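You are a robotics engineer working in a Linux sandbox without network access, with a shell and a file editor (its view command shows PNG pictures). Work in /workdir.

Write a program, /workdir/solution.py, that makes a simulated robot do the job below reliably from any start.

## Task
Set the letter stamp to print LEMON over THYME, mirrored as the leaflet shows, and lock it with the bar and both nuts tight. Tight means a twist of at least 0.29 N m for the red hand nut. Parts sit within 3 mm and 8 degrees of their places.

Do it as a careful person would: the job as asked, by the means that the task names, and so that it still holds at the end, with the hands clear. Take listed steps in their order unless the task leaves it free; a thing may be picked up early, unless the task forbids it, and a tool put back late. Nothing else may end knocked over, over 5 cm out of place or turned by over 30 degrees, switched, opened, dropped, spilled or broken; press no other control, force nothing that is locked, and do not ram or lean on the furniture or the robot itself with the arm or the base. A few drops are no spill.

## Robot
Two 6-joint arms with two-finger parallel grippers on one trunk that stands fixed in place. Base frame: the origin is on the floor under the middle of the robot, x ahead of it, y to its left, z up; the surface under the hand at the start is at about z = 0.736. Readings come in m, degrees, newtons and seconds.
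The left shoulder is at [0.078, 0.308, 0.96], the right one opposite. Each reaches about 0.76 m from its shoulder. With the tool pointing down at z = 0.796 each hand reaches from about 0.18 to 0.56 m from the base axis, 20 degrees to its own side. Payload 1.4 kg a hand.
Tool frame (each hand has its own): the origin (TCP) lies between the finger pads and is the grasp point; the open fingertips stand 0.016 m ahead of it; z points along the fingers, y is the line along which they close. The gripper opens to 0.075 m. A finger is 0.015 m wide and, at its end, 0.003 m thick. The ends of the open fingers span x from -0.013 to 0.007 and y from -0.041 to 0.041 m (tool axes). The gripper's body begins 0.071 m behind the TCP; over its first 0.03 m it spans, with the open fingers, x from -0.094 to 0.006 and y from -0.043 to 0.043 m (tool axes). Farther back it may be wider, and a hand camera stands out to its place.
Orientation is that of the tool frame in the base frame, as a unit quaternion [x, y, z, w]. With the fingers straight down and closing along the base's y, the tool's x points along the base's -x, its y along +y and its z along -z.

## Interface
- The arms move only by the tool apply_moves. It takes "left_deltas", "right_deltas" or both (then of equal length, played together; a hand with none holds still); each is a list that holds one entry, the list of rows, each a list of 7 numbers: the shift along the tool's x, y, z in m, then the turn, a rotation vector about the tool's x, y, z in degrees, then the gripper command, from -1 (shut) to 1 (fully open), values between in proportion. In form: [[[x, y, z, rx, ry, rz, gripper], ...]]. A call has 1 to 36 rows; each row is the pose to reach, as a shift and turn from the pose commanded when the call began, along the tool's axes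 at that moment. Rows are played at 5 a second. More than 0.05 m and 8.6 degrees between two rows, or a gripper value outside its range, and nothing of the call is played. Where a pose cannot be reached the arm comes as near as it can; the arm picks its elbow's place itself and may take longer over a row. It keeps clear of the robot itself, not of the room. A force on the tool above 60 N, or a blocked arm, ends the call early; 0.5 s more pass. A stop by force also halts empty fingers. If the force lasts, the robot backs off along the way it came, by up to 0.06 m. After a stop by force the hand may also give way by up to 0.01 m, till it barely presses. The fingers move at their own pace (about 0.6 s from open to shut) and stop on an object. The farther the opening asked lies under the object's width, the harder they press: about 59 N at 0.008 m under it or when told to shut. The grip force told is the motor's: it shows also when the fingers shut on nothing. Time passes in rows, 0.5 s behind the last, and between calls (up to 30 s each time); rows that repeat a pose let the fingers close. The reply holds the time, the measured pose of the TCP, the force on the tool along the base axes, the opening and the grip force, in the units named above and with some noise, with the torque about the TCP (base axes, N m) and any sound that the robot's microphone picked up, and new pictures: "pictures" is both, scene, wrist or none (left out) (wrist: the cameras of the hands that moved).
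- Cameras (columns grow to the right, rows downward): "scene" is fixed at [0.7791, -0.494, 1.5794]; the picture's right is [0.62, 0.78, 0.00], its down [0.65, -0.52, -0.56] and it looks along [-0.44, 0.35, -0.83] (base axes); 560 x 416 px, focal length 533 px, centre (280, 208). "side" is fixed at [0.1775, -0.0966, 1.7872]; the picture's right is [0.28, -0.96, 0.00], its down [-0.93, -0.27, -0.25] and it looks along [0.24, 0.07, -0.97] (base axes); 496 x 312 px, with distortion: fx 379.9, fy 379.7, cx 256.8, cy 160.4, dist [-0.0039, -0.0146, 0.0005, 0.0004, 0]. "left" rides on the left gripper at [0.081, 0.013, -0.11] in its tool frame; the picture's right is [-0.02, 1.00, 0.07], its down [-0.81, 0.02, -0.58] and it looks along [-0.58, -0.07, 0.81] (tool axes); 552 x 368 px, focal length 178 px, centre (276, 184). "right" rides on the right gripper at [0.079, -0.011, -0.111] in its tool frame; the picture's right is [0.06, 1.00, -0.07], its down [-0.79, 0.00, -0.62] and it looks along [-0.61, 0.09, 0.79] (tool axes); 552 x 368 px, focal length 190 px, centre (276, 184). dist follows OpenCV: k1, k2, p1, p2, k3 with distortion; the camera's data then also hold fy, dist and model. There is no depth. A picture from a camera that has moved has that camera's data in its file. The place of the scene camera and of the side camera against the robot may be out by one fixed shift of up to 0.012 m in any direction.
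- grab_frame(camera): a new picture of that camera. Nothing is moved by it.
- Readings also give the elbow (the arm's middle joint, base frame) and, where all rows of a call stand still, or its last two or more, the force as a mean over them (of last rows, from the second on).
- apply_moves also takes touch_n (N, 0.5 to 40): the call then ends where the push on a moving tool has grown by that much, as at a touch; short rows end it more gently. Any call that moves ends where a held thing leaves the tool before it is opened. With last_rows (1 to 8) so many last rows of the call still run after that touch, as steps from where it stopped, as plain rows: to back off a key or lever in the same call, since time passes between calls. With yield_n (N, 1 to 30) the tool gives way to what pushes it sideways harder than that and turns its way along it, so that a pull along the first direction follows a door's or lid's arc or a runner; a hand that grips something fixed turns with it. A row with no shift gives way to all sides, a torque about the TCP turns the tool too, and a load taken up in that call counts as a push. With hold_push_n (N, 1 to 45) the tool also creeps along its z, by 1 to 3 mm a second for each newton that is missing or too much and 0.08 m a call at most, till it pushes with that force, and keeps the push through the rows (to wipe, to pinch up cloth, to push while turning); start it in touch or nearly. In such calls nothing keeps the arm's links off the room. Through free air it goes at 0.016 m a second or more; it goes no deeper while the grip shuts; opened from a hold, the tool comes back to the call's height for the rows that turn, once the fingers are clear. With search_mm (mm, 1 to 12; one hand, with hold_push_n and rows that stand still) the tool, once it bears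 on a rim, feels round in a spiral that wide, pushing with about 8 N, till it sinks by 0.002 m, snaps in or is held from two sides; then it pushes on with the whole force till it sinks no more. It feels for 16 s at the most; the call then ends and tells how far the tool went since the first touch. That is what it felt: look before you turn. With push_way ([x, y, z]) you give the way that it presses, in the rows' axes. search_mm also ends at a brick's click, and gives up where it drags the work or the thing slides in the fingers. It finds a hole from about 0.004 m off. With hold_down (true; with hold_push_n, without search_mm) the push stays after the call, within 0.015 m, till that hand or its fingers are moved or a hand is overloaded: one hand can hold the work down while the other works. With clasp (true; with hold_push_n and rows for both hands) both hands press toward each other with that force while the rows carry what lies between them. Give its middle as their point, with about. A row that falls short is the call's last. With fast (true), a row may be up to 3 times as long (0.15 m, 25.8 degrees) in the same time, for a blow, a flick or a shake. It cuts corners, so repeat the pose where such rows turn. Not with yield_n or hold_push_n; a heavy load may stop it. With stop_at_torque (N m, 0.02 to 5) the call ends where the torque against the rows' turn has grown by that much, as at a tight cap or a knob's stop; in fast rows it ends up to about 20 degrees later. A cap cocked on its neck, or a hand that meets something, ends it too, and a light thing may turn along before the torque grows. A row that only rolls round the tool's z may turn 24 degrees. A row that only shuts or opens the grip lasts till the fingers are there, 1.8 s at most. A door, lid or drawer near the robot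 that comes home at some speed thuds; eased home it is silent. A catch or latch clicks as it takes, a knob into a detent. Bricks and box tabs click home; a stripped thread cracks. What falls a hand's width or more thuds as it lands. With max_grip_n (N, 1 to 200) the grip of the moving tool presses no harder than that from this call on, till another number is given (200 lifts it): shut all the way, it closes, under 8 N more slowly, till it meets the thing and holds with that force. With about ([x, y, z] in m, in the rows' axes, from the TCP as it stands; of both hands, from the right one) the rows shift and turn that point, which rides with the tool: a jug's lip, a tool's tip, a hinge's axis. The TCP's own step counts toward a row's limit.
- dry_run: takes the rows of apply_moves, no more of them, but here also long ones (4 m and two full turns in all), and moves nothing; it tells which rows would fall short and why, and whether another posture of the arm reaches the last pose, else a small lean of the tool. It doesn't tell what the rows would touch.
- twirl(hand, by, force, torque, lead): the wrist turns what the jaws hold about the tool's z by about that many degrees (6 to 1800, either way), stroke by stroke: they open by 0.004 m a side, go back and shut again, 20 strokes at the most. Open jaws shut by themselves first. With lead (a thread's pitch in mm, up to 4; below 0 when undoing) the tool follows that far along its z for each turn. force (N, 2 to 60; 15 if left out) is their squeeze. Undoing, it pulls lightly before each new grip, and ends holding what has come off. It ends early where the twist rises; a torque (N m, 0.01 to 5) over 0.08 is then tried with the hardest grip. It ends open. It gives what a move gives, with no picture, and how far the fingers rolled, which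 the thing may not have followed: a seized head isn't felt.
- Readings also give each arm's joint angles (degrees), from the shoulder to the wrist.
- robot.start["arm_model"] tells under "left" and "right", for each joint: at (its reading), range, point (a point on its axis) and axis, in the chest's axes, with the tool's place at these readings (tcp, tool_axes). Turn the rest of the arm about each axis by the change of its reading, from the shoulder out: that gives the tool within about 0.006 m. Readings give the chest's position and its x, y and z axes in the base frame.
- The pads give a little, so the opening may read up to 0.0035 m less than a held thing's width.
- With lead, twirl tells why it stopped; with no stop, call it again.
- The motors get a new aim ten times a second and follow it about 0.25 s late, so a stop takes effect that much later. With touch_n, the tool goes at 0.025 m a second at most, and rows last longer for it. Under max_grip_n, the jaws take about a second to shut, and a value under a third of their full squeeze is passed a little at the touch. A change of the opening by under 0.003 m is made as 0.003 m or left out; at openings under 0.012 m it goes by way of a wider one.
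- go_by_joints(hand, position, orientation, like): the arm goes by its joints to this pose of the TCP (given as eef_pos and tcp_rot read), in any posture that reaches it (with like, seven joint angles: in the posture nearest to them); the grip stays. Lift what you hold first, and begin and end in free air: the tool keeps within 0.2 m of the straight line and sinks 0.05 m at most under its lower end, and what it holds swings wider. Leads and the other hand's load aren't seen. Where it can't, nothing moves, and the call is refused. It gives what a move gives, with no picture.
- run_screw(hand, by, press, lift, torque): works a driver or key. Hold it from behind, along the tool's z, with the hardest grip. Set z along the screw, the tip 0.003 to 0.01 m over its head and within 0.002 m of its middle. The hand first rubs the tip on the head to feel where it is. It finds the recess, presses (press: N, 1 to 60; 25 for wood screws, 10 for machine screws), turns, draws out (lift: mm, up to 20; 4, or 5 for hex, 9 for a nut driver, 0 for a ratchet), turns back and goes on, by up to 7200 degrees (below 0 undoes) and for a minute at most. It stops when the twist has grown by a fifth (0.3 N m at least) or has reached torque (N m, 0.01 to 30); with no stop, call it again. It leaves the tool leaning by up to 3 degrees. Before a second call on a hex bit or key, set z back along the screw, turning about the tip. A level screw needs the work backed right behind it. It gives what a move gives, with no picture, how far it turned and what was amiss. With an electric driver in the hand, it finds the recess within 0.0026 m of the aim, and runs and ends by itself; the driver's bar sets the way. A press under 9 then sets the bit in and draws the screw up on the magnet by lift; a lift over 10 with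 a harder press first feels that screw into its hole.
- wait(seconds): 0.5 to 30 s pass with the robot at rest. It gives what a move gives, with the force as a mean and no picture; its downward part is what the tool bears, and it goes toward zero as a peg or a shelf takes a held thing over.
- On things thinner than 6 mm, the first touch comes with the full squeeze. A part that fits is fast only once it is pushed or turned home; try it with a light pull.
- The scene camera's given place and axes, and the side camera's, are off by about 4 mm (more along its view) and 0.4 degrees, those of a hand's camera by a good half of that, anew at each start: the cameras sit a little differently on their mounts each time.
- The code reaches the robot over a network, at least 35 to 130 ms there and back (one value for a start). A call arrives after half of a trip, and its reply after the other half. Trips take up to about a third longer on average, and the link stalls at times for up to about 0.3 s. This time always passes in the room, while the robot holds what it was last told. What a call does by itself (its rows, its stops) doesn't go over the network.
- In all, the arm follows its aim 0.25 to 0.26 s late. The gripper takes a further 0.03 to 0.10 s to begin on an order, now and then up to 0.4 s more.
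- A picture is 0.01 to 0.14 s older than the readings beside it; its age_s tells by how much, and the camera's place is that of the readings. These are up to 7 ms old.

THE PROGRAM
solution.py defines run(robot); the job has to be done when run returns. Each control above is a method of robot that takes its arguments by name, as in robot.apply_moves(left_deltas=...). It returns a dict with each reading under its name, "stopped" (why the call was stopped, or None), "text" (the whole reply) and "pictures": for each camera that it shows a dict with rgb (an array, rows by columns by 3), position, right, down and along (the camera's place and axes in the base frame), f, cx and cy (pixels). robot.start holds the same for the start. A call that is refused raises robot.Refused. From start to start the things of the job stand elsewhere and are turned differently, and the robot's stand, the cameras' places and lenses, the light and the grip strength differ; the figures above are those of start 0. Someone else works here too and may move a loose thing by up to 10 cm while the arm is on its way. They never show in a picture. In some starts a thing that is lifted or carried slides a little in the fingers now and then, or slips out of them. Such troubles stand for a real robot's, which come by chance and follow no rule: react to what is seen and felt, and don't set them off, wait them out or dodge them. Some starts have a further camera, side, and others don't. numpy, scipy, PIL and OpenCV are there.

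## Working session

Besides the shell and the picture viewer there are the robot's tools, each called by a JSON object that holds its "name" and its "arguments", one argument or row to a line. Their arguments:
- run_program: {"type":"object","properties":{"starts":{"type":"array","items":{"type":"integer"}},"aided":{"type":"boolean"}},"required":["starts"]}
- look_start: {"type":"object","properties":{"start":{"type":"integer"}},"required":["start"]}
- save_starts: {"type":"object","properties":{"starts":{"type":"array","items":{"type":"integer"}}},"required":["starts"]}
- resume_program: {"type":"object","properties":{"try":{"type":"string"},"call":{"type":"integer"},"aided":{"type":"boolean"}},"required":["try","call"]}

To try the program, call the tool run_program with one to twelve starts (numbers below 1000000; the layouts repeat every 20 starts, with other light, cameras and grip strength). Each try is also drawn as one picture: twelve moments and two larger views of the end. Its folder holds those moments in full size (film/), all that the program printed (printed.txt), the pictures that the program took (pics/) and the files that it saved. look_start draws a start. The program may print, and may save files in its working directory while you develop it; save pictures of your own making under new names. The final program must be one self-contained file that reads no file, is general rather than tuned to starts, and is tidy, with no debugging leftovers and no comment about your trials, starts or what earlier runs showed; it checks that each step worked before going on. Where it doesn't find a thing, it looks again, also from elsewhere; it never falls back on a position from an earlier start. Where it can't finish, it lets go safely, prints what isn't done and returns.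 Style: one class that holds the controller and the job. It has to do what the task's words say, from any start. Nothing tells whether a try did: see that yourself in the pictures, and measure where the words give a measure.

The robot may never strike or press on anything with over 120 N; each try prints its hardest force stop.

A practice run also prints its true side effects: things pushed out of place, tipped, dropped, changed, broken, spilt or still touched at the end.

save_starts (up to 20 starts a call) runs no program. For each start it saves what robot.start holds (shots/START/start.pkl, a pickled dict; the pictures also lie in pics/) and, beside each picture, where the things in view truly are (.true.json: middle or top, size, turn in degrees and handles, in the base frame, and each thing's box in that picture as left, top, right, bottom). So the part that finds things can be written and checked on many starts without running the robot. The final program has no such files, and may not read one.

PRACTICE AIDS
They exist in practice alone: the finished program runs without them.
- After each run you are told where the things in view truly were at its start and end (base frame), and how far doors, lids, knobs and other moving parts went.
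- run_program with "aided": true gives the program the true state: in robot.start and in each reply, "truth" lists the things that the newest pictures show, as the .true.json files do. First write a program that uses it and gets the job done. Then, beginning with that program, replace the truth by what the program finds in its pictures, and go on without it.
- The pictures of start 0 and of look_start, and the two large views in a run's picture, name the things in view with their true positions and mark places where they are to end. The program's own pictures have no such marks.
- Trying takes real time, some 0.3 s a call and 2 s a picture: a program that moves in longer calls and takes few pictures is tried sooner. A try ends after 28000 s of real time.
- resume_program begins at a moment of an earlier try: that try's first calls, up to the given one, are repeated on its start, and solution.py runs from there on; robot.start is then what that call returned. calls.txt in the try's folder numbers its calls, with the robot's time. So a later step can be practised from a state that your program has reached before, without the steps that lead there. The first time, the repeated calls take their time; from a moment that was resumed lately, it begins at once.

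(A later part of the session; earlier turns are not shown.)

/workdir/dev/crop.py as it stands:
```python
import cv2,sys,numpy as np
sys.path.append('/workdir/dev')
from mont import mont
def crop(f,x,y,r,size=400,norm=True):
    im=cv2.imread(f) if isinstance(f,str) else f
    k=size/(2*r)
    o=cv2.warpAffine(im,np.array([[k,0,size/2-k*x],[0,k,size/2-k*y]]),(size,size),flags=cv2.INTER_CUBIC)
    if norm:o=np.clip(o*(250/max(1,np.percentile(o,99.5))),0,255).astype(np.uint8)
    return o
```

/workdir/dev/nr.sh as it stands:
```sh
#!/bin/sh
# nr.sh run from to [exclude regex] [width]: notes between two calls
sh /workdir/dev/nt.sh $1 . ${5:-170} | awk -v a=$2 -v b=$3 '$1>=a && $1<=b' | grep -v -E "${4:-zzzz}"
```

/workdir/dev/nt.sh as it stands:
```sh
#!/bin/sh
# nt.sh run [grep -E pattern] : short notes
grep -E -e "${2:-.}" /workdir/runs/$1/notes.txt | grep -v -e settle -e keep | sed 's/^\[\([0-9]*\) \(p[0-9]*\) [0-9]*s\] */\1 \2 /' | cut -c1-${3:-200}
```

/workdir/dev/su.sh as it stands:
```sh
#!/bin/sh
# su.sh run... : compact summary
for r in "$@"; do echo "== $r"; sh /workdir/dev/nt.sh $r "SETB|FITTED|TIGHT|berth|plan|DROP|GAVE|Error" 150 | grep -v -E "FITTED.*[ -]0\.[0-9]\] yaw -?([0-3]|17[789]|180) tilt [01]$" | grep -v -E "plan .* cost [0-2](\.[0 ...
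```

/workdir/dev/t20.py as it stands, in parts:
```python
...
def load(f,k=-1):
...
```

```bash
cd /workdir && sh dev/su.sh 038_start8 038_start9 038_start10 038_start11 038_start12 038_start13 038_start14 038_start15
```

```text
== 038_start8
65 p34 berth 14.21 work [18.2] [0.5 -0.09] 98.6 from [0.5 -0.09] 98.6 None 0 []
67 p35 plan L right 4.47 take 0.12 grip 68 t20 [0.35 -0.04]
93 p41 berth 14.21 work [18.2] [0.5 -0.09] 98.6 from [0.5 -0.09] 98.6 None 0 []
160 p57 plan M right 12.8 take 8.43 grip 50 slack -10 t30 [0.35 -0.06]
212 p70 plan O left 4.64 take 0.27 grip 12 t30 [0.35 -0.04]
308 p92 plan T right 5.28 take 4.6 grip 11 t19 direct
369 p107 plan Y left 4.11 take 0 grip 66 t0 [0.33 -0]
428 p121 plan M right 4.16 take 0.03 grip 65 tilt 10 [0.41 -0.4]
519 p142 berth 9.49 work [3.1] [0.42 -0.06] 100 from [0.51 -0.1] 93.24 right 136 [bar bar]
521 p143 berth 9.49 work [3.1] [0.42 -0.06] 100 from [0.51 -0.1] 93.24 right 136 [bar bar]
525 p145 berth 7.02 work [3.4] [0.42 -0.06] 100 from [0.51 -0.1] 93.24 right 136 [bar]
525 p145 plan bar right 5.36 take 0 grip 31 t0 [0.41 -0.34]
550 p151 berth 4.22 work [3.4] [0.42 -0.06] 100 from [0.51 -0.1] 93.24 right 136 []
552 p152 SETBACK the place was not free
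552 p152 berth 4.39 work [3.4] [0.39 -0.1] 100 from [0.51 -0.1] 93.24 right 136 []
643 p175 plan nut left 5.72 take 1.45 grip 27 tilt 30 [0.35 0.08]
708 p192 FITTED [nut 72 0 40] true [0.6, -1.0, 5.0] yaw -178 tilt 0
795 p206 TIGHT 0.42 true [0.6, -1.0, -0.0] yaw -177 tilt 0[(-80.0, 0)][]
973 p256 FITTED [nut -72 0 40] true [-0.3, 0.4, 5.0] yaw 104 tilt 0
1064 p270 TIGHT 0.42 true [0.4, 0.6, -0.0] yaw 107 tilt 0[(-88.0, 0)][]
== 038_start9
65 p34 berth 17.15 work [9.9] [0.43 0.01] 60 from [0.54 0.04] -6.25 left 136 [bar bar]
69 p36 berth 14.35 work [9.9] [0.43 0.01] 60 from [0.54 0.04] -6.25 left 136 [bar]
73 p38 berth 14.35 work [9.9] [0.43 0.01] 60 from [0.54 0.04] -6.25 left 136 [bar]
73 p38 plan bar left 5.48 take 0.06 grip 33 t13 [0.42 0.41]
101 p44 berth 11.55 work [9.9] [0.43 0.01] 60 from [0.54 0.04] -6.25 left 136 []
117 p48 berth 6.29 work [10.3] [0.43 0.01] 59.03 from [0.43 0.01] 59.03 None 0 []
217 p73 plan O left 9.65 take 5.08 grip 13 slack 10 tilt 40 [0.4 0.17]
472 p134 berth 2.75 work [6.7] [0.43 -0] 59.55 from [0.43 -0] 59.55 None 0 []
521 p146 berth 1.57 work [5.6] [0.43 -0.01] 58.67 from [0.43 -0.01] 58.67 None 0 []
523 p147 plan nut right 6.47 take 0.39 grip 24 t20 [0.36 0.07]
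552 p153 berth 0.57 work [4.6] [0.43 -0.01] 58.67 from [0.43 -0.01] 58.67 None 0 []
587 p164 FITTED [nut 72 0 40] true [-0.6, 0.0, 6.8] yaw -28 tilt 0
587 p164 berth 5.02 work [2.2] [0.41 -0.01] 80 from [0.43 -0.01] 58.38 left 18 []
593 p167 SETBACK the stamp was not in its place
593 p167 berth 2.51 work [6.5] [0.43 -0.01] 58.5 from [0.43 -0.01] 58.5 None 0 []
705 p184 TIGHT 0.44 true [0.1, -0.4, 0.8] yaw -39 tilt 0[(-123.0, 0)][]
748 p196 FITTED [nut -72 0 40] true [0.1, 0.4, 6.8] yaw -140 tilt 0
758 p199 SETBACK out of reach
759 p199 SETBACK out of reach
760 p199 SETBACK out of reach
761 p199 SETBACK out of reach
762 p199 SETBACK out of reach
763 p199 SETBACK out of reach
764 p199 SETBACK out of reach
765 p199 SETBACK out of reach
766 p199 SETBACK out of reach
767 p199 SETBACK out of reach
768 p199 SETBACK out of reach
769 p199 SETBACK out of reach
770 p199 SETBACK out of reach
770 p199 GAVE UP there were too many setbacks
== 038_start10
65 p34 berth 11.85 work [7.3] [0.41 -0.04] -70 from [0.46 -0.1] 10.95 right 45 [Y]
67 p35 berth 11.85 work [7.3] [0.41 -0.04] -70 from [0.46 -0.1] 10.95 right 45 [Y]
67 p35 plan Y right 4.09 take 0 grip 66 tilt 0 [0.44 -0.28]
95 p41 berth 9.05 work [7.3] [0.41 -0.04] -70 from [0.46 -0.1] 10.95 right 45 []
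111 p45 berth 3.24 work [7.2] [0.41 -0.03] -69.89 from [0.41 -0.03] -69.89 None 0 []
554 p145 SETBACK the load slipped out
554 p145 DROPPED bar
644 p169 plan nut left 4 take 0 grip 15 t0 [0.28 -0.02]
712 p186 FITTED [nut 72 0 40] true [0.6, 0.9, 5.8] yaw -21 tilt 0
810 p201 TIGHT 0.47 true [0.9, 0.5, 0.8] yaw -175 tilt 0[(106.0, 0)][]
918 p232 SETBACK a part did not go in
1031 p265 SETBACK a part did not go in
1158 p302 SETBACK a part did not go in
1172 p304 plan nut right 4 take 0 grip 15 t0 [0.28 -0.08]
1301 p337 FITTED [nut -72 0 40] true [-0.4, 0.7, 5.8] yaw 158 tilt 0
1356 p345 SETBACK the grip missed the nut
1436 p357 TIGHT 0.43 true [-0.2, -0.5, 0.8] yaw -6 tilt 0[(107.0, 0)][]
== 038_start11
65 p34 berth 13.06 work [11.9] [0.39 -0.12] -80 from [0.47 -0.17] -39.34 right 44 []
81 p38 berth 7.68 work [11.7] [0.39 -0.12] -79.42 from [0.39 -0.12] -79.42 None 0 []
162 p57 plan M right 5.2 take 0.64 grip 70 t40 [0.51 -0.35]
290 p89 plan T left 4.34 take 0.12 grip 30 t19 [0.31 0.11]
348 p103 plan H right 3.33 take 2.18 grip 49 tilt 20 direct
390 p113 plan Y right 4.34 take 0.13 grip 11 t20 [0.45 -0.33]
449 p127 plan M right 5.36 take 0.81 grip 70 tilt 40 [0.51 -0.37]
463 p130 SETBACK the grip missed
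469 p132 plan M right 7.22 take 2.66 grip 70 t40 [0.51 -0.37]
540 p149 plan E left 4.62 take 0.27 grip 50 tilt 30 [0.47 -0.05]
605 p163 plan bar right 32.17 take 24.19 grip 10 t38 [0.49 -0.17]
620 p168 SETBACK the place was not free
633 p170 plan bar right 6.85 take 0.27 grip 35 t29 [0.33 -0.53]
712 p190 SETBACK a part did not go in
778 p206 SETBACK a part did not go in
843 p222 SETBACK a part did not go in
856 p224 plan bar right 3.36 take 1.29 grip 59 t13 direct
1032 p272 FITTED [nut 72 0 40] true [0.1, 0.8, 5.9] yaw -76 tilt 0
1137 p288 TIGHT 0.44 true [-0.4, 1.0, -0.1] yaw -27 tilt 0[(90.0, 0)][]
1160 p292 SETBACK the grip missed
1282 p350 GAVE UP no nut was found
== 038_start12
65 p34 berth 17.83 work [12.1] [0.42 -0.02] -70 from [0.52 0.02] -93 left 46 [bar]
67 p35 berth 17.83 work [12.1] [0.42 -0.02] -70 from [0.52 0.02] -93 left 46 [bar]
67 p35 plan bar right 5.6 take 0 grip 31 t0 [0.44 -0.32]
94 p41 berth 15.03 work [12.1] [0.42 -0.02] -70 from [0.52 0.02] -93 left 46 []
111 p45 berth 8.15 work [12.2] [0.42 -0.02] -69.8 from [0.42 -0.02] -69.8 None 0 []
114 p46 plan L right 4.96 take 0.6 grip 12 tilt 30 [0.52 -0.16]
142 p52 berth 6.15 work [10.2] [0.42 -0.02] -69.8 from [0.42 -0.02] -69.8 None 0 []
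177 p60 plan E left 4.22 take 0.03 grip 65 tilt 10 [0.36 -0.12]
383 p108 plan H right 5.25 take 0.69 grip 51 tilt 40 [0.4 -0.2]
441 p122 plan Y left 9.87 take 4.79 grip 52 t50 [0.52 -0.04]
620 p163 plan nut left 4.46 take 0 grip 15 tilt 0 [0.36 0.14]
1081 p294 FITTED [nut 72 0 40] true [0.7, 0.5, 6.1] yaw 41 tilt 0
1192 p311 TIGHT 0.43 true [-0.1, -0.7, 0.1] yaw -68 tilt 0[(109.0, 0)][]
1198 p312 plan nut right 9.66 take 4.97 grip 36 t48 [0.4 0.14]
1405 p367 FITTED [nut -72 0 40] true [-0.3, -0.2, 6.1] yaw -86 tilt 0
1520 p385 TIGHT 0.48 true [-0.2, -0.5, 0.1] yaw 166 tilt 0[(113.0, 0)][]
== 038_start13
65 p34 berth 20.02 work [13.7] [0.45 0.04] -110 from [0.51 0.05] -95.7 left 45 [bar N]
74 p38 berth 20.02 work [13.7] [0.45 0.04] -110 from [0.51 0.05] -95.7 left 45 [bar N]
76 p39 berth 20.02 work [13.7] [0.45 0.04] -110 from [0.51 0.05] -95.7 left 45 [bar N]
76 p39 plan bar left 6.61 take 0.61 grip 19 t6 [0.42 0.45]
102 p45 berth 17.22 work [13.7] [0.45 0.04] -110 from [0.51 0.05] -95.7 left 45 [N]
102 p45 plan N left 4.34 take 0.12 grip 30 t19 [0.5 0.35]
129 p51 berth 14.42 work [13.7] [0.45 0.04] -110 from [0.51 0.05] -95.7 left 45 []
145 p55 berth 9.82 work [13.8] [0.45 0.04] -110.22 from [0.45 0.04] -110.22 None 0 []
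183 p64 plan E right 4.34 take 0.12 grip 11 tilt 20 [0.36 0.15]
244 p78 plan M left 4.63 take 0.27 grip 31 tilt 30 [0.4 0.17]
369 p107 plan T right 4.17 take 0.03 grip 46 tilt 10 [0.36 -0.11]
432 p121 plan H left 4.82 take 0.46 grip 31 t30 [0.5 0.35]
500 p136 plan Y right 7.29 take 2.73 grip 70 slack -10 t39 [0.36 0.13]
560 p150 plan M right 7.5 take 3.14 grip 50 slack 10 t30 [0.36 0.13]
732 p205 SETBACK a part was not in its place
737 p207 GAVE UP the bar is out of reach
== 038_start14
65 p34 berth 10.74 work [14.7] [0.54 -0.13] 17.99 from [0.54 -0.13] 17.99 None 0 []
390 p172 GAVE UP no L was found
== 038_start15
65 p34 berth 15.38 work [8.6] [0.42 0.02] 70 from [0.49 -0.05] 111.97 right 136 [bar bar]
70 p36 berth 12.58 work [8.6] [0.42 0.02] 70 from [0.49 -0.05] 111.97 right 136 [bar]
72 p37 berth 12.58 work [8.6] [0.42 0.02] 70 from [0.49 -0.05] 111.97 right 136 [bar]
72 p37 plan bar left 6.67 take 0.27 grip 35 tilt 30 [0.45 0.34]
99 p43 berth 9.78 work [8.6] [0.42 0.02] 70 from [0.49 -0.05] 111.97 right 136 []
117 p47 berth 4.73 work [8.7] [0.42 0.01] 69.71 from [0.42 0.01] 69.71 None 0 []
370 p106 plan Y right 4.34 take 0 grip 28 t0 [0.35 -0.14]
425 p120 plan M right 4.43 take 0.18 grip 64 t19 [0.35 -0.12]
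451 p126 plan M left 3.34 take 2.2 grip 49 slack -10 t20 direct
472 p132 SETBACK the stamp was not in its place
690 p185 FITTED [nut 72 0 40] true [-0.7, -0.3, 3.9] yaw -164 tilt 0
786 p200 TIGHT 0.46 true [-0.1, 0.1, -0.1] yaw 161 tilt 0[(72.0, 0)][]
796 p203 SETBACK a part was not in its place
905 p236 FITTED [nut -72 0 40] true [0.1, -0.1, 3.9] yaw 89 tilt 0
1000 p251 TIGHT 0.47 true [0.7, -0.0, -0.1] yaw 49 tilt 0[(71.0, 0)][]
```

```bash
cd /workdir && cat src/p4_plan.py src/p7_plan.py
```

```text
# ---------------------------------------------------------------- arm errors and planning

# How far the readings may be off: six joint zeros, sag of four joints (degrees), the camera's mount (mm, degrees).
ERROR_SPREAD = np.array([2, 2, 2, 3, 3, 3, 1, 1.5, 1.5, 1, 2.5, 2.5, 2.5, 0.25, 0.25, 0.25])
JOINT_FRICTION = np.array([0.03, 0.25, 0.0, 0.5, 0.5, 0.55])
JOINT_DELAY = np.array([0, 0, 0, 0.45, 0.45, 0.45])
VECTOR_UNIT = np.array([MM, MM, MM, 1, 1, 1])
PAD, TIP = 0.010, 0.016
HAND_OUTLINE = np.array([(x, side * y, z) for side in (-1, 1) for x, y, z in (
    (-0.094, 0.047, -0.066), (-0.094, 0.047, -0.1), (0.015, 0.047, -0.066), (0.097, 0.027, -0.095), (0.097, 0.027, -0.125))])

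# The robot keeps these balls round a hand (middle, radius) off its shelf (front, top) and off the arm's foot.
HAND_BALLS = np.array([(x, side * y, z, radius) for side in (-1, 1) for x, y, z, radius in (
    (10, 37, 5, 19), (-21, 20, -41, 58), (-38, 11, -82, 74), (90, 5, -127, 24))]) * MM
SHELF, ARM_FOOT = (0.15, 0.854), 0.045


def joint_error(errors, joints):
    """True less read joint angles: a fixed part, and a part that grows with the lever of the arm's weight."""
    q = np.radians(np.moveaxis(joints, -1, 0))
    tool, forearm = -np.sin(q[1] + q[2] + q[3]), np.sin(q[1] + q[2] - 0.24)
    levers = [0 * tool, np.sin(q[1]) + 0.5 * forearm + 0.2 * tool - 1.2, forearm + 0.4 * tool - 1, tool, np.cos(q[4]), 0 * tool]
    return errors[:6] + np.stack(levers, -1) * np.pad(errors[6:10], 1)


def grid(*axes):
    return [axis.ravel() for axis in np.meshgrid(*axes, indexing="ij")]


def trunk_room(hand, joints):
    """How far the hand stays off the trunk, as the robot itself reckons it."""
    middles = carry_points(forward(hand, joints), HAND_BALLS[:, :3])
    shelf = norm(np.maximum(middles[..., ::2] - SHELF, 0), axis=-1)
    foot = norm((middles - ARM_BASE[hand])[..., :2], axis=-1) - ARM_FOOT
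    return (np.minimum(shelf, foot) - HAND_BALLS[:, 3]).min(-1)


def strain(hand, joints):
    """Cost of each posture: it grows near the joints' ends, a straight elbow and the trunk, and is infinite beyond."""
    room = np.minimum(joints - JOINT_LOW, JOINT_HIGH - joints) / [10, 10, 30, 6, 20, 12]
    within = (room > 0).all(1)
    room[within, 0] = np.minimum(room[within, 0], (trunk_room(hand, joints[within]) + 0.005) / 0.04)
    return np.where((room > 0).all(1), (np.maximum(1 - room, 0)**2 + 4 * np.exp(-12 * abs(room))).sum(1), np.inf)


def box_points(low, high, step):
    """Points on the faces of a box."""
    points = np.stack(grid(*(np.linspace(a, b, int((b - a) / step) + 2) for a, b in zip(low, high))), 1)
    return points[((points == low) | (points == high)).any(1)]


def gripper_points(opening):
    """Points on the fingers, the body and the camera of a hand, in its tool frame."""
    parts = [box_points((-0.094, -0.047, -0.1), (0.012, 0.047, -0.066), 0.02),
             box_points((0.067, -0.027, -0.125), (0.097, 0.027, -0.095), 0.02)]
    for side in (-1, 1):
        tip, pad, root = finger_corners(side, opening).reshape(3, 4, 3)
        rings = np.concatenate([np.linspace(tip, pad, 3, endpoint=False), np.linspace(pad, root, 8)])
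        parts += [rings.reshape(-1, 3), (rings[:, :2] + rings[:, 2:]).reshape(-1, 3) / 2]
    return np.concatenate(parts)


def lowest(poses, points):
    """Height of the lowest of the points that ride with each pose."""
    return (poses[..., 2, :3] @ points.T).min(-1) + poses[..., 2, 3]


def ease(count):
    """Shares of a way from 0 to 1, in steps that begin and end gently."""
    return (1 - np.cos(np.linspace(0, np.pi, count + 1))) / 2


def between(begin, end, shares):
    step = to_vector(inv(begin) @ end)
    return np.array([begin @ from_vector(share * step) for share in shares])


def carry_points(poses, points):
    """The points that ride with each of the poses."""
    return points @ np.swapaxes(poses[..., :3, :3], -1, -2) + poses[..., None, :3, 3]


def gap(points, pose, size):
    """Distance from points to a box that stands on the origin of `pose`; below zero inside it."""
    beyond = abs(apply(inv(pose), points) - [0, 0, size[2] / 2]) - size / 2
    return norm(np.maximum(beyond, 0), axis=-1) + np.minimum(beyond.max(-1), 0)


def nearest_turn(name, pose, like):
    """Of the poses in which a part looks the same, the one that is turned most like another."""
    poses = pose @ turn(2, np.arange(0, 360, SYMMETRY.get(name, 360)))
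    return poses[(poses[:, :3, :3] * like[:3, :3]).sum((1, 2)).argmax()]


def along_ray(pose, eye, rise):
    """A pose that is slid along its line of sight until it has risen by that much."""
    ray = (pose - eye)[:3, 3]
    return shift(*ray * rise / min(ray[2], -0.5 * norm(ray))) @ pose


def alike(thing, other, tolerance):
    """Whether two readings show the same part in about the same pose."""
    change = to_vector(inv(other.pose) @ nearest_turn(thing.name, thing.pose, other.pose))
    return thing.name == other.name and norm(change[:3]) < tolerance and norm(change[3:]) < 15


def dipped(scale, side, across, along, height, share=1.0, yaw=0.0):
    """Pose against its seat of a block that is tilted to dip one corner of its foot.

    The corner's place is given in mm from the pocket's corner under it: inward, and up from the rim.
    """
    corner = np.multiply([-SIZE["block"][0] / 2, side * SIZE["block"][1] / 2, 0], scale * MM)
    place = corner + np.multiply([across, -side * along, POCKET_DEPTH * scale + height], MM)
    return turn(2, yaw) @ shift(*place) @ turn(1, -15 * share) @ turn(0, -9.5 * side * share) @ shift(*-corner)


def hooked(place, hole, along, aside, height, pitch=0.0, yaw=0.0):
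    """Pose of a part that is tilted about its hole, which lies at `hole` on its x; the offsets from `place` are in mm."""
    return place @ shift(along * MM, aside * MM, height * MM) @ turn(2, yaw) @ turn(1, pitch) @ shift(-hole)


def tween(*steps):
    """Values for each row, from steps that give the row at which they are reached and then the values."""
    rows, *columns = np.transpose(steps)
    return np.transpose([np.interp(np.arange(rows[-1] + 1), rows, column) for column in columns])


def spiral(spacing, count):
    """Evenly spread points round the origin, from the inside out."""
    steps = np.arange(count)
    return spacing * steps[:, None]**0.5 * np.stack([np.cos(2.4 * steps), np.sin(2.4 * steps)], 1)


def wobble(steps, amplitudes, period):
    """Adds a swing that dies away at both ends."""
    rows = np.arange(len(steps))
    return steps + np.outer(np.sin(2 * np.pi * rows / period) * np.minimum(rows, rows[::-1]).clip(0, 5) / 5, amplitudes)


def insertion(press):
    """The way of a block into its pocket, as arguments of dipped; the aim lies deeper by `press` mm."""
    return tween((0, 4, 4.5, 3, 1, 0), (4, 4, 4.5, -4.5, 1, 0), (12, 1, -8, -4.5 - press, 1, 0), (20, -7, -6, -5.5 - press, 1, 0),
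                 (36, -5, -6, -8 - press / 2, 0, 0), (40, -3, -3, -10, 0, 2), (44, 3, 2, -10, 0, -2), (48, 0, 0, -13, 0, 0))


# The way of the bar down its stud, as arguments of hooked.
BAR_PITCH = 14
SINKING = wobble(tween((0, 0, 0, -5, BAR_PITCH, 0), (8, -1, 0, -7, 12, 0), (28, 0, 0, -12, 9, 0)), [0, 4, 0, 0, 0], 10)
LOWERING = wobble(tween((0, 0, 0, -12, 9, 0), (25, -1, 0, -10, 1, 0), (60, -1, 0, -21, -3, 0), (66, 0, 0, -21, 0, 0)),
                  [0, 0, 0, 0, 2.5], 9)


def upright(hand, poses, roll=0.0):
    """Level poses in the same places, turned so that the wrist of a hand on a nut there is rolled that far."""
    level = turn(2, heading((poses[..., :3, 3] - ARM_BASE[hand]).T) - 90 - roll)
    level[..., :3, 3] = poses[..., :3, 3]
    return level


@lru_cache(maxsize=None)
def grips_of(kind, scale):
    """Ways to hold a part: the tool's poses in its frame, the widths held, and the costs of carrying and of fitting it so.

    A lean above zero tips the hand toward its camera. A block is held off-centre, so that the fingers miss its neighbour.
    """
    leans, back = [-50, -40, -30, -20, -10, 0, 7, 14, 21, 30, 38, 44, 49], 0
    if kind == "block":
        x, yaw, lean = grid([0], range(0, 360, 90), range(-90, 91, 10))
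        z, width, cost = STEM - 6, np.where(yaw % 180, *STEM_SIZE), 0 * x
        usable = [(yaw == 0) & (abs(lean - 20) <= 10), (yaw == 180) & (abs(lean) <= 20)]
        fitting = np.select(usable, [((lean - 15) / 15)**2, (lean / 20)**2], np.inf)
        back = np.select(usable, [10 - 0.18 * lean, -3.5 - 0.1 * lean]) * MM
    elif kind == "nut":
        x, yaw, lean, back = grid([0], [90], leans, [0, 0.004, 0.008])
        z, width, cost = 9.5, SIZE["nut"][0] + 0 * x, (back / 0.003)**2
        fitting = np.where((lean == 0) & (back == 0), 0, np.inf)
    elif kind == "bar":
        x, yaw, lean = grid([-62, -30, 0, 30, 62], [0], leans)
        z, width, cost = 7.5, SIZE["bar"][1] + 0 * x, abs(x) / 50
        fitting = np.where((x == 62) & (abs(lean - BAR_PITCH) < 8), ((lean - BAR_PITCH) / 5)**2, np.inf)
    elif kind == "stamp":
        x, yaw, lean = grid([-STUD_X, STUD_X], [yaw for yaw in range(0, 360, 15) if abs(yaw % 180 - 90) <= 45], leans)
        z, width = PLATE + 9, 5 + 0 * x
        fitting = cost = ((yaw % 180 - 90) / 25)**2
    else:
        x, yaw, lean = grid([0], [0, 180], leans)
        z, width = PLATE + 11, SIZE["bar"][1] + 2 * STEM_SIZE[1] + 0 * x
        fitting = cost = (lean / 40)**2
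    poses = shift(x * scale * MM, 0, z * scale * MM) @ turn(2, yaw) @ shift(-back) @ turn(1, -lean) @ DOWN @ shift(z=-PAD)
    return SimpleNamespace(poses=poses, widths=width * scale * MM, carrying=cost, fitting=fitting)


@lru_cache(maxsize=None)
def braces(scale):
    """The tool's poses beside the stamp in which shut fingers keep it from turning along with the nut on its +x stud."""
    yaw, outward, aside = grid(range(0, 360, 45), (15, 30, 45), (-20, 0, 20))
    stud = STUD_X * scale * MM
    poses = shift(-stud, 0, 0.012) @ turn(1, -outward) @ turn(0, aside) @ turn(2, yaw) @ DOWN @ shift(z=-TIP)
    points = carry_points(poses, gripper_points(0.0))
    poses = shift(y=SIZE["stamp"][1] / 2 * scale * MM - np.where(points[..., 2] < PLATE * MM, points[..., 1], 1).min(1)) @ poses
    return poses[norm(carry_points(poses, gripper_points(0.0))[..., :2] - [stud, 0], axis=2).min(1) > 0.13]

    # ------------------------------------------------------------ planning

    def room_at(self, points, without=None, trust=0.0):
        """Distance from points to the nearest thing; the stamp counts as high as its type."""
        room = np.full(points.shape[:-1], 1.0)
        for thing in self.things:
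            if thing is not without and thing.trust > trust:
                size = self.size_of(thing.name) * ([1, 1, 1.8] if thing.name == "stamp" else 1)
                room = np.minimum(room, gap(points, thing.pose, size))
        return room

    def effort(self, hand, poses):
        """Cost of bringing the tool to each pose and of lifting it from there; infinite where it can't be done."""
        cost, steep = np.full(poses.shape[:-2], np.inf), poses[..., 2, 2] < -0.55
        poses = poses[steep]
        there, lifted = (strain(hand, self.joints_for(hand, shift(z=rise) @ poses)) for rise in (0, 0.03))
        cost[steep] = there + 0.3 * lifted + 2 * (1 + poses[:, 2, 2]) + np.where(self.in_bounds(hand, poses), 0, np.inf)
        for failed in self.arms[hand].failed_grasps:
            cost[steep] += 2 * np.exp(-(((poses - failed) / [0.7, 0.7, 0.7, 0.03])**2).sum((1, 2)))
        return cost

    def crowding(self, poses, opening, thing):
        """Cost of how near the open hand comes to other things and to the set type at each pose."""
        points = carry_points(poses, gripper_points(opening))
        room = self.room_at(points, thing)
        if self.fitted:
            room = np.minimum(room, gap(points, self.stamp.pose, self.size_of("stamp") * [0.45, 0.63, 1.8]))
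        return (np.maximum(0.012 - room.min(-1), 0) / 0.004)**3

    def feeling_effort(self, hand, poses, thing, opening):
        """Cost of lowering the open fingers from each grasp of a thing until they press on the surface under it."""
        deep = shift(z=lowest(thing.pose, self.corners_of(thing.name)) - lowest(poses, finger_corners(1, 0)) - 0.005) @ poses
        return self.effort(hand, deep) + self.crowding(deep, opening, thing)

    def opening_for(self, thing, width):
        """The opening with which the fingers go down round a thing; they have to clear a block's foot."""
        return max(width, self.size_of("block")[1] * (thing.name in STROKES)) + FINGER_ROOM

    def bracing_effort(self, hand, seat, stamps):
        """The poses in which a hand may brace the stamp for a nut, and their costs, for each pose of the stamp."""
        stamps = stamps @ turn(2, 180 * (seat[1] < 0))
        poses, askew = stamps[:, None] @ braces(self.scale), 1 + stamps[:, 1, 0] * np.sign(ARM_BASE[hand][1])
        return poses, self.effort(hand, poses) + (5 * askew[:, None])**2

    def fitting_effort(self, hand, seat, stamps):
        """Cost of fitting a part with each grip, for each pose of the stamp."""
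        grips, place = grips_of(kind_of(seat[0]), self.scale), self.seat_pose(seat, stamps)
        usable = np.isfinite(grips.fitting)

        def effort(poses):
            return self.effort(hand, poses[:, None] @ grips.poses[usable])

        cost = np.tile(grips.fitting, (len(stamps), 1))
        if seat[0] == "nut":
            cost[:, usable] += 2 * effort(upright(hand, place))
        elif seat[0] == "bar":
            cost[:, usable] += effort(place) + effort(place @ turn(1, BAR_PITCH)) + self.effort(hand, self.on_far_end(stamps))[:, None]
        else:
            cost[:, usable] += effort(place) + np.minimum(*(effort(place @ dipped(self.scale, side, 0, 0, 0)) for side in (-1, 1)))
        return cost

    def tightening_effort(self, hand, seat, stamps):
        return self.fitting_effort(hand, seat, stamps).min(1) + self.bracing_effort(other_than(hand), seat, stamps)[1].min(1)

    def stamp_path(self, berth):
        return between(self.stamp.pose, berth, np.linspace(0, 1, 9))

    def room_by_path(self, points, berth):
        return np.min([gap(points, pose, self.size_of("stamp")) for pose in self.stamp_path(berth)], 0)

    def resting_places(self, thing):
        """Poses in which a part could be put down for a while, and their costs."""
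        spots = self.ground.places[::5, ::5][self.ground.footing[::5, ::5] > 0.02]
        spots = spots + np.outer(self.ground_at(self.ground.mats, spots), [0, 0, MAT * MM])
        attitudes = turn(2, np.arange(0, 360, 15))
        if thing.pose[2, 2] < 0.7:
            lying = shift(*-self.middle_of(thing)[:2], -lowest(thing.pose, self.corners_of(thing.name))) @ thing.pose
            attitudes = np.concatenate([attitudes, attitudes @ lying])
        poses = shift(*spots.T)[:, None] @ attitudes
        length = self.size_of(thing.name)[0] / 2 - 0.01
        points = carry_points(poses, np.outer(np.linspace(-length, length, 7) if thing.name == "bar" else [0], [1, 0, 0]))
        room = np.minimum.reduce([self.room_at(points, thing), self.room_by_path(points, self.berth),
                                  self.ground_at(self.ground.footing, points) + 0.012]).min(-1)
        cost = np.where(room > 0.03, (np.maximum(0.055 - room, 0) / 0.02)**2, np.inf)
        tiles = np.round(spots[:, :2] / 0.06) @ [1, 100]
        order = np.argsort(cost.min(1) + 0.1 * spots[:, 0])
        chosen = order[np.unique(tiles[order], return_index=True)[1]]
        usable = np.isfinite(cost[chosen])
        return poses[chosen][usable], cost[chosen][usable]

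    def plan(self, thing, seat, direct=True):
        """The best hand and grip for a part, and where to put it down if it can't go to its seat in that grip."""
        grips = grips_of(kind_of(thing.name), self.scale)
        turns = turn(2, np.arange(0, 360, SYMMETRY.get(thing.name, 360)))
        opening = grips.widths.max() + FINGER_ROOM

        def efforts(poses):
            return np.concatenate([self.effort(hand, poses[..., None, :, :] @ grips.poses) + grips.carrying for hand in HANDS], -1)

        slacks = np.array([0, -10, 10, -20, 20] if thing.name != "bar" and thing.pose[2, 2] > 0.7 else [0])
        starts = (thing.pose @ turns[:, None] @ turn(2, slacks)).reshape(-1, 4, 4)
        takes = efforts(starts) + np.tile(slacks / 7, len(turns))[:, None]**2
        which, ways = np.nonzero(np.isfinite(takes))
        grasps = starts[which] @ grips.poses[ways % len(grips.poses)]
        feeling = [self.feeling_effort(hand, grasps, thing, self.opening_for(thing, grips.widths.max())) for hand in HANDS]
        takes[which, ways] += self.crowding(grasps, opening, thing) + np.minimum(np.choose(ways // len(grips.poses), feeling) / 6, 2)**2
        fits = np.concatenate([self.fitting_effort(hand, seat, self.berth[None])[0] for hand in HANDS])
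        take = takes.min(0)
        choices = [((take + fits).min() if direct else np.inf, (take + fits).argmin(), None)]
        if choices[0][0] > take.min() + fits.min() + RELAY_COST:
            spots, spot_costs = self.resting_places(thing)
            rests = efforts(spots) + spot_costs[:, None]
            retakes = np.min([rests] + [efforts(spots @ other) + spot_costs[:, None] for other in turns[1:]], 0)
            onward = fits
            for _ in range(3):
                relays = RELAY_COST + rests + np.minimum((retakes + onward).min(1, keepdims=True), 50)
                onward = np.minimum(fits, relays.min(0, initial=np.inf))
            total = take + relays
            which, ways = np.unravel_index(np.argsort(total, axis=None)[:300], total.shape)
            costs = total[which, ways] + self.crowding(spots[which] @ grips.poses[ways % len(grips.poses)], opening, thing)
            choices += zip(costs, ways, spots[which])
        cost, way, spot = min(choices, key=lambda choice: choice[0])
        if np.isinf(cost):
            raise RuntimeError(f"the {thing.name} is out of reach")
        hand, k = divmod(way, len(grips.poses))
        same, slack = divmod(takes[:, way].argmin(), len(slacks))
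        thing.pose = thing.pose @ turns[same]
        note("plan", thing.name, HANDS[hand], "cost", cost, "take", take[way], "grip", k, "slack", slacks[slack], "tilt", np.degrees(np.arccos(-(thing.pose @ grips.poses[k])[2, 2].clip(-1, 1))), "direct" if spot is None else spot[:2, 3])
        return SimpleNamespace(hand=HANDS[hand], grip=grips.poses[k], slack=slacks[slack], width=grips.widths[k], spot=spot)

    def seat_effort(self, seat, stamps):
        """Cost of a seat's work for each pose of the stamp."""
        effort = self.tightening_effort if seat[0] == "nut" else lambda *arguments: self.fitting_effort(*arguments).min(1)
        return np.array([effort(hand, seat, stamps) for hand in HANDS])

    def workload(self, stamps):
        """Cost of the rest of the job for each pose of the stamp.

        A part on the far side has to be handed over, and the stamp can be moved again once the type is set.
        """
        costs = {}
        for seat in self.pending():
            places = [thing.pose[:3, 3] for thing in self.things if thing.name == seat[0]] or [self.stamp.pose[:3, 3]]
            far = [[np.mean(norm((places - ARM_BASE[hand])[:, :2], axis=1) > 0.55)] for hand in HANDS]
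            costs[seat] = (self.seat_effort(seat, stamps) + 0.5 * RELAY_COST * np.array(far)).min(0)
        setting = [costs.pop(seat) for seat in TYPE_SEATS if seat in costs]
        return sum(setting) + np.minimum(sum(costs.values()), 2 * RELAY_COST if setting else np.inf)

    def in_the_way(self, berth):
        return [thing for thing in self.things if thing is not self.stamp and thing.trust and self.room_by_path(
            apply(thing.pose, box_points(*self.corners_of(thing.name)[[4, 1]], 0.03)), berth).min() < 0.012]

    def rim_of(self, stamps):
        """Points round the stamp's foot in each pose."""
        length, width, _ = self.size_of("stamp")
        return carry_points(stamps, box_points((-length / 2, -width / 2, 0.002), (length / 2, width / 2, 0.002), 0.02))

    def footing_of(self, stamps):
        """How far within the bare table the stamp stands in each pose."""
        return self.ground_at(self.ground.footing * (1 - self.ground.mats), self.rim_of(stamps)).min(-1)

    def overhangs(self):
        return self.ground_at(self.ground.inside, self.rim_of(self.stamp.pose)).min() < 0

    def choose_berth(self):
        """The best place for the stamp, and the hand and grip that carry it there; with the bar on, it is slid by its type."""
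        sliding = BAR_SEAT in self.fitted
        grips = grips_of("type" if sliding else "stamp", self.scale)
        spots = self.ground.places[::4, ::4][(self.ground.footing * (1 - self.ground.mats))[::4, ::4] > 0.04]
        berths = (shift(*spots.T)[:, None] @ turn(2, np.arange(0, 360, 10))).reshape(-1, 4, 4)
        berths = berths[self.footing_of(berths) > 0.006]
        work = self.workload(berths) + (np.maximum(0.03 - self.footing_of(berths), 0) / 0.009)**2
        best = np.argsort(work)[:400]
        berths, work, choices = berths[best], work[best], []
        for _ in range(1 if self.fitted else 2):
            start = self.stamp.pose = self.stamp.pose @ turn(2, 0 if self.fitted else 180)
            choices.append((self.workload(start[None])[0] + RELAY_COST * (10 * self.overhangs() - 1), start, start, None, 0))
            way = norm(to_vector(inv(start) @ berths) * [8, 8, 8, 0, 0, 0.02], axis=1)
            way += [0.7 * RELAY_COST * len(self.in_the_way(berth)) for berth in berths]
            if sliding:
                way += [2 * RELAY_COST * (self.footing_of(self.stamp_path(berth)) == 0).sum() for berth in berths]
            for hand in HANDS:
                take = (self.effort(hand, start @ grips.poses) + grips.carrying
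                        + self.crowding(start @ grips.poses, grips.widths[0] + FINGER_ROOM, self.stamp))
                cost = (work + way)[:, None] + take + self.effort(hand, berths[:, None] @ grips.poses)
                which, k = np.unravel_index(cost.argmin(), cost.shape)
                choices.append((cost.min(), start, berths[which], hand, k))
        cost, self.stamp.pose, self.berth, hand, k = min(choices, key=lambda choice: choice[0])
        note("berth", cost, "work", self.workload(self.berth[None]), self.berth[:2, 3], heading(self.berth[:, 0]), "from", self.stamp.pose[:2, 3], heading(self.stamp.pose[:, 0]), hand, k, [t.name for t in self.in_the_way(self.berth)])
        if np.isinf(cost):
            raise RuntimeError("the stamp can't be brought within reach")
        return SimpleNamespace(hand=hand, grip=grips.poses[k], slack=0, width=grips.widths[k], spot=self.berth)
```

```bash
cd /workdir && sh dev/nr.sh 038_start9 748 762; python3 dev/lg.py 038_start9 755 756 757 758 759 760 | cut -c1-700; cat dev/lg.py | head -30
```

```text
748 p196 stamp [0.58 0.57] 0.7 [-0.31 0.79 0.29 0.24 -0.23 -0.19]
748 p196 nut seen [[0.74 [-1.3 -0.1 7.8]]]
748 p196 FITTED [nut -72 0 40] true [0.1, 0.4, 6.8] yaw -140 tilt 0
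751 p197 stamp [0.46 0.46 0.46] 1 [0.82 -3.7 -0.45 -1.1 -0.18 -0.11]
755 p198 stamp [0.4 0.4 0.4] 0.91 [-0.54 2.9 -0.69 0.32 -0.51 0.21]
757 p199 stamp [0.27 0.27 0.27] 1 [2.4 3.2 0.31 -0.18 -0.51 0.35]
758 p199 SETBACK out of reach
759 p199 SETBACK out of reach
760 p199 SETBACK out of reach
761 p199 SETBACK out of reach
762 p199 SETBACK out of reach
755 grab_frame {'camera': 'right'} | taken []
756 apply_moves {'right_deltas': 7, 'fast': True} |  [([0.4243, 0.002, 0.9031], [39.2, 45.2, 0.0, 58.3, 63.0, 88.1, -2.6], 0.075, [-4.2, -3.6, -3.3])]
757 grab_frame {'camera': 'right'} | taken []
758 apply_moves {'right_deltas': 6, 'fast': True} |  [([0.4451, 0.0184, 0.8433], [39.2, 55.4, 0.0, 53.4, 58.2, 88.1, -2.6], 0.075, [-8.6, -8.1, 0.3])]
759 apply_moves {'left_deltas': 6, 'fast': True} |  [([0.5355, 0.0382, 0.7604], [19.6, 70.6, 0.0, 48.8, 42.9, 58.0, -2.0], 0.0, [1.1, -0.2, -3.5])]
760 apply_moves {'left_deltas': 6, 'fast': True} |  [([0.5355, 0.0382, 0.7604], [19.6, 70.6, 0.0, 48.8, 42.9, 58.0, -2.0], 0.0, [0.5, -0.4, -2.9])]
# lg.py RUN call [call...] : prints the text of these replies (short)
import sys,pickle,re,numpy as np
L=pickle.load(open(f'/workdir/runs/{sys.argv[1]}/log.pkl','rb'))
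for c in sys.argv[2:]:
    n,kw,o=L[int(c)];t=o.get('text','')
    keep=[l for l in t.split('\n') if not re.match(r'(left|right|chest|t:)',l)]
    hs=[h for h in('left','right') if h+'_deltas' in kw]
    print(c,n,{k:(len(v[0]) if 'deltas' in k else v) for k,v in kw.items()},'|',' '.join(keep)[:420],[(o[h+'_eef_pos'],o[h+'_joint angles'],o[h+'_opening'],o[h+'_ft_force']) for h in hs])
```

```bash
cd /workdir && python3 -c "
import pickle
L=pickle.load(open('runs/038_start9/log.pkl','rb'))
for c in (758,759):
    print([l for l in L[c][2]['text'].split('\n') if 'reach' in l])
"; python3 dev/pv.py 038_start9 f 197 198 199; cat dev/pv.py | head -40
```

```text
['right hand out of reach, approached as far as the arm can: row 5 (row 5: the arm would meet the other arm; short by 0.01 m and 0.0 degrees)']
['left hand out of reach, approached as far as the arm can: row 1 (row 1: the arm would meet the other arm; short by 0.003 m and 2.0 degrees)']
# pv.py run mode n...   pictures by their number p..; mode f=full, c=crop round the fingers
import sys,glob,os;sys.path.append('/workdir/dev')
from crop import *
d='/workdir/runs/'+sys.argv[1];F=sorted(glob.glob(d+'/pics/*.png'),key=lambda f:int(os.path.basename(f).split('_')[0]));N=sorted({int(os.path.basename(f).split('_')[0]) for f in F});ims=[]
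for n in sys.argv[3:]:
    f=[f for f in F if int(os.path.basename(f).split('_')[0])==N[int(n)]][0]
    im=cv2.imread(f) if sys.argv[2]=='f' else crop(f,276,165,{'c':55,'m':100}[sys.argv[2]],330)
    cv2.putText(im,n,(2,14),0,.5,(255,0,0),1);ims.append(im)
cv2.imwrite('/workdir/dev/a.png',mont(ims,min(len(ims),2 if sys.argv[2]=='f' else 4)))
```

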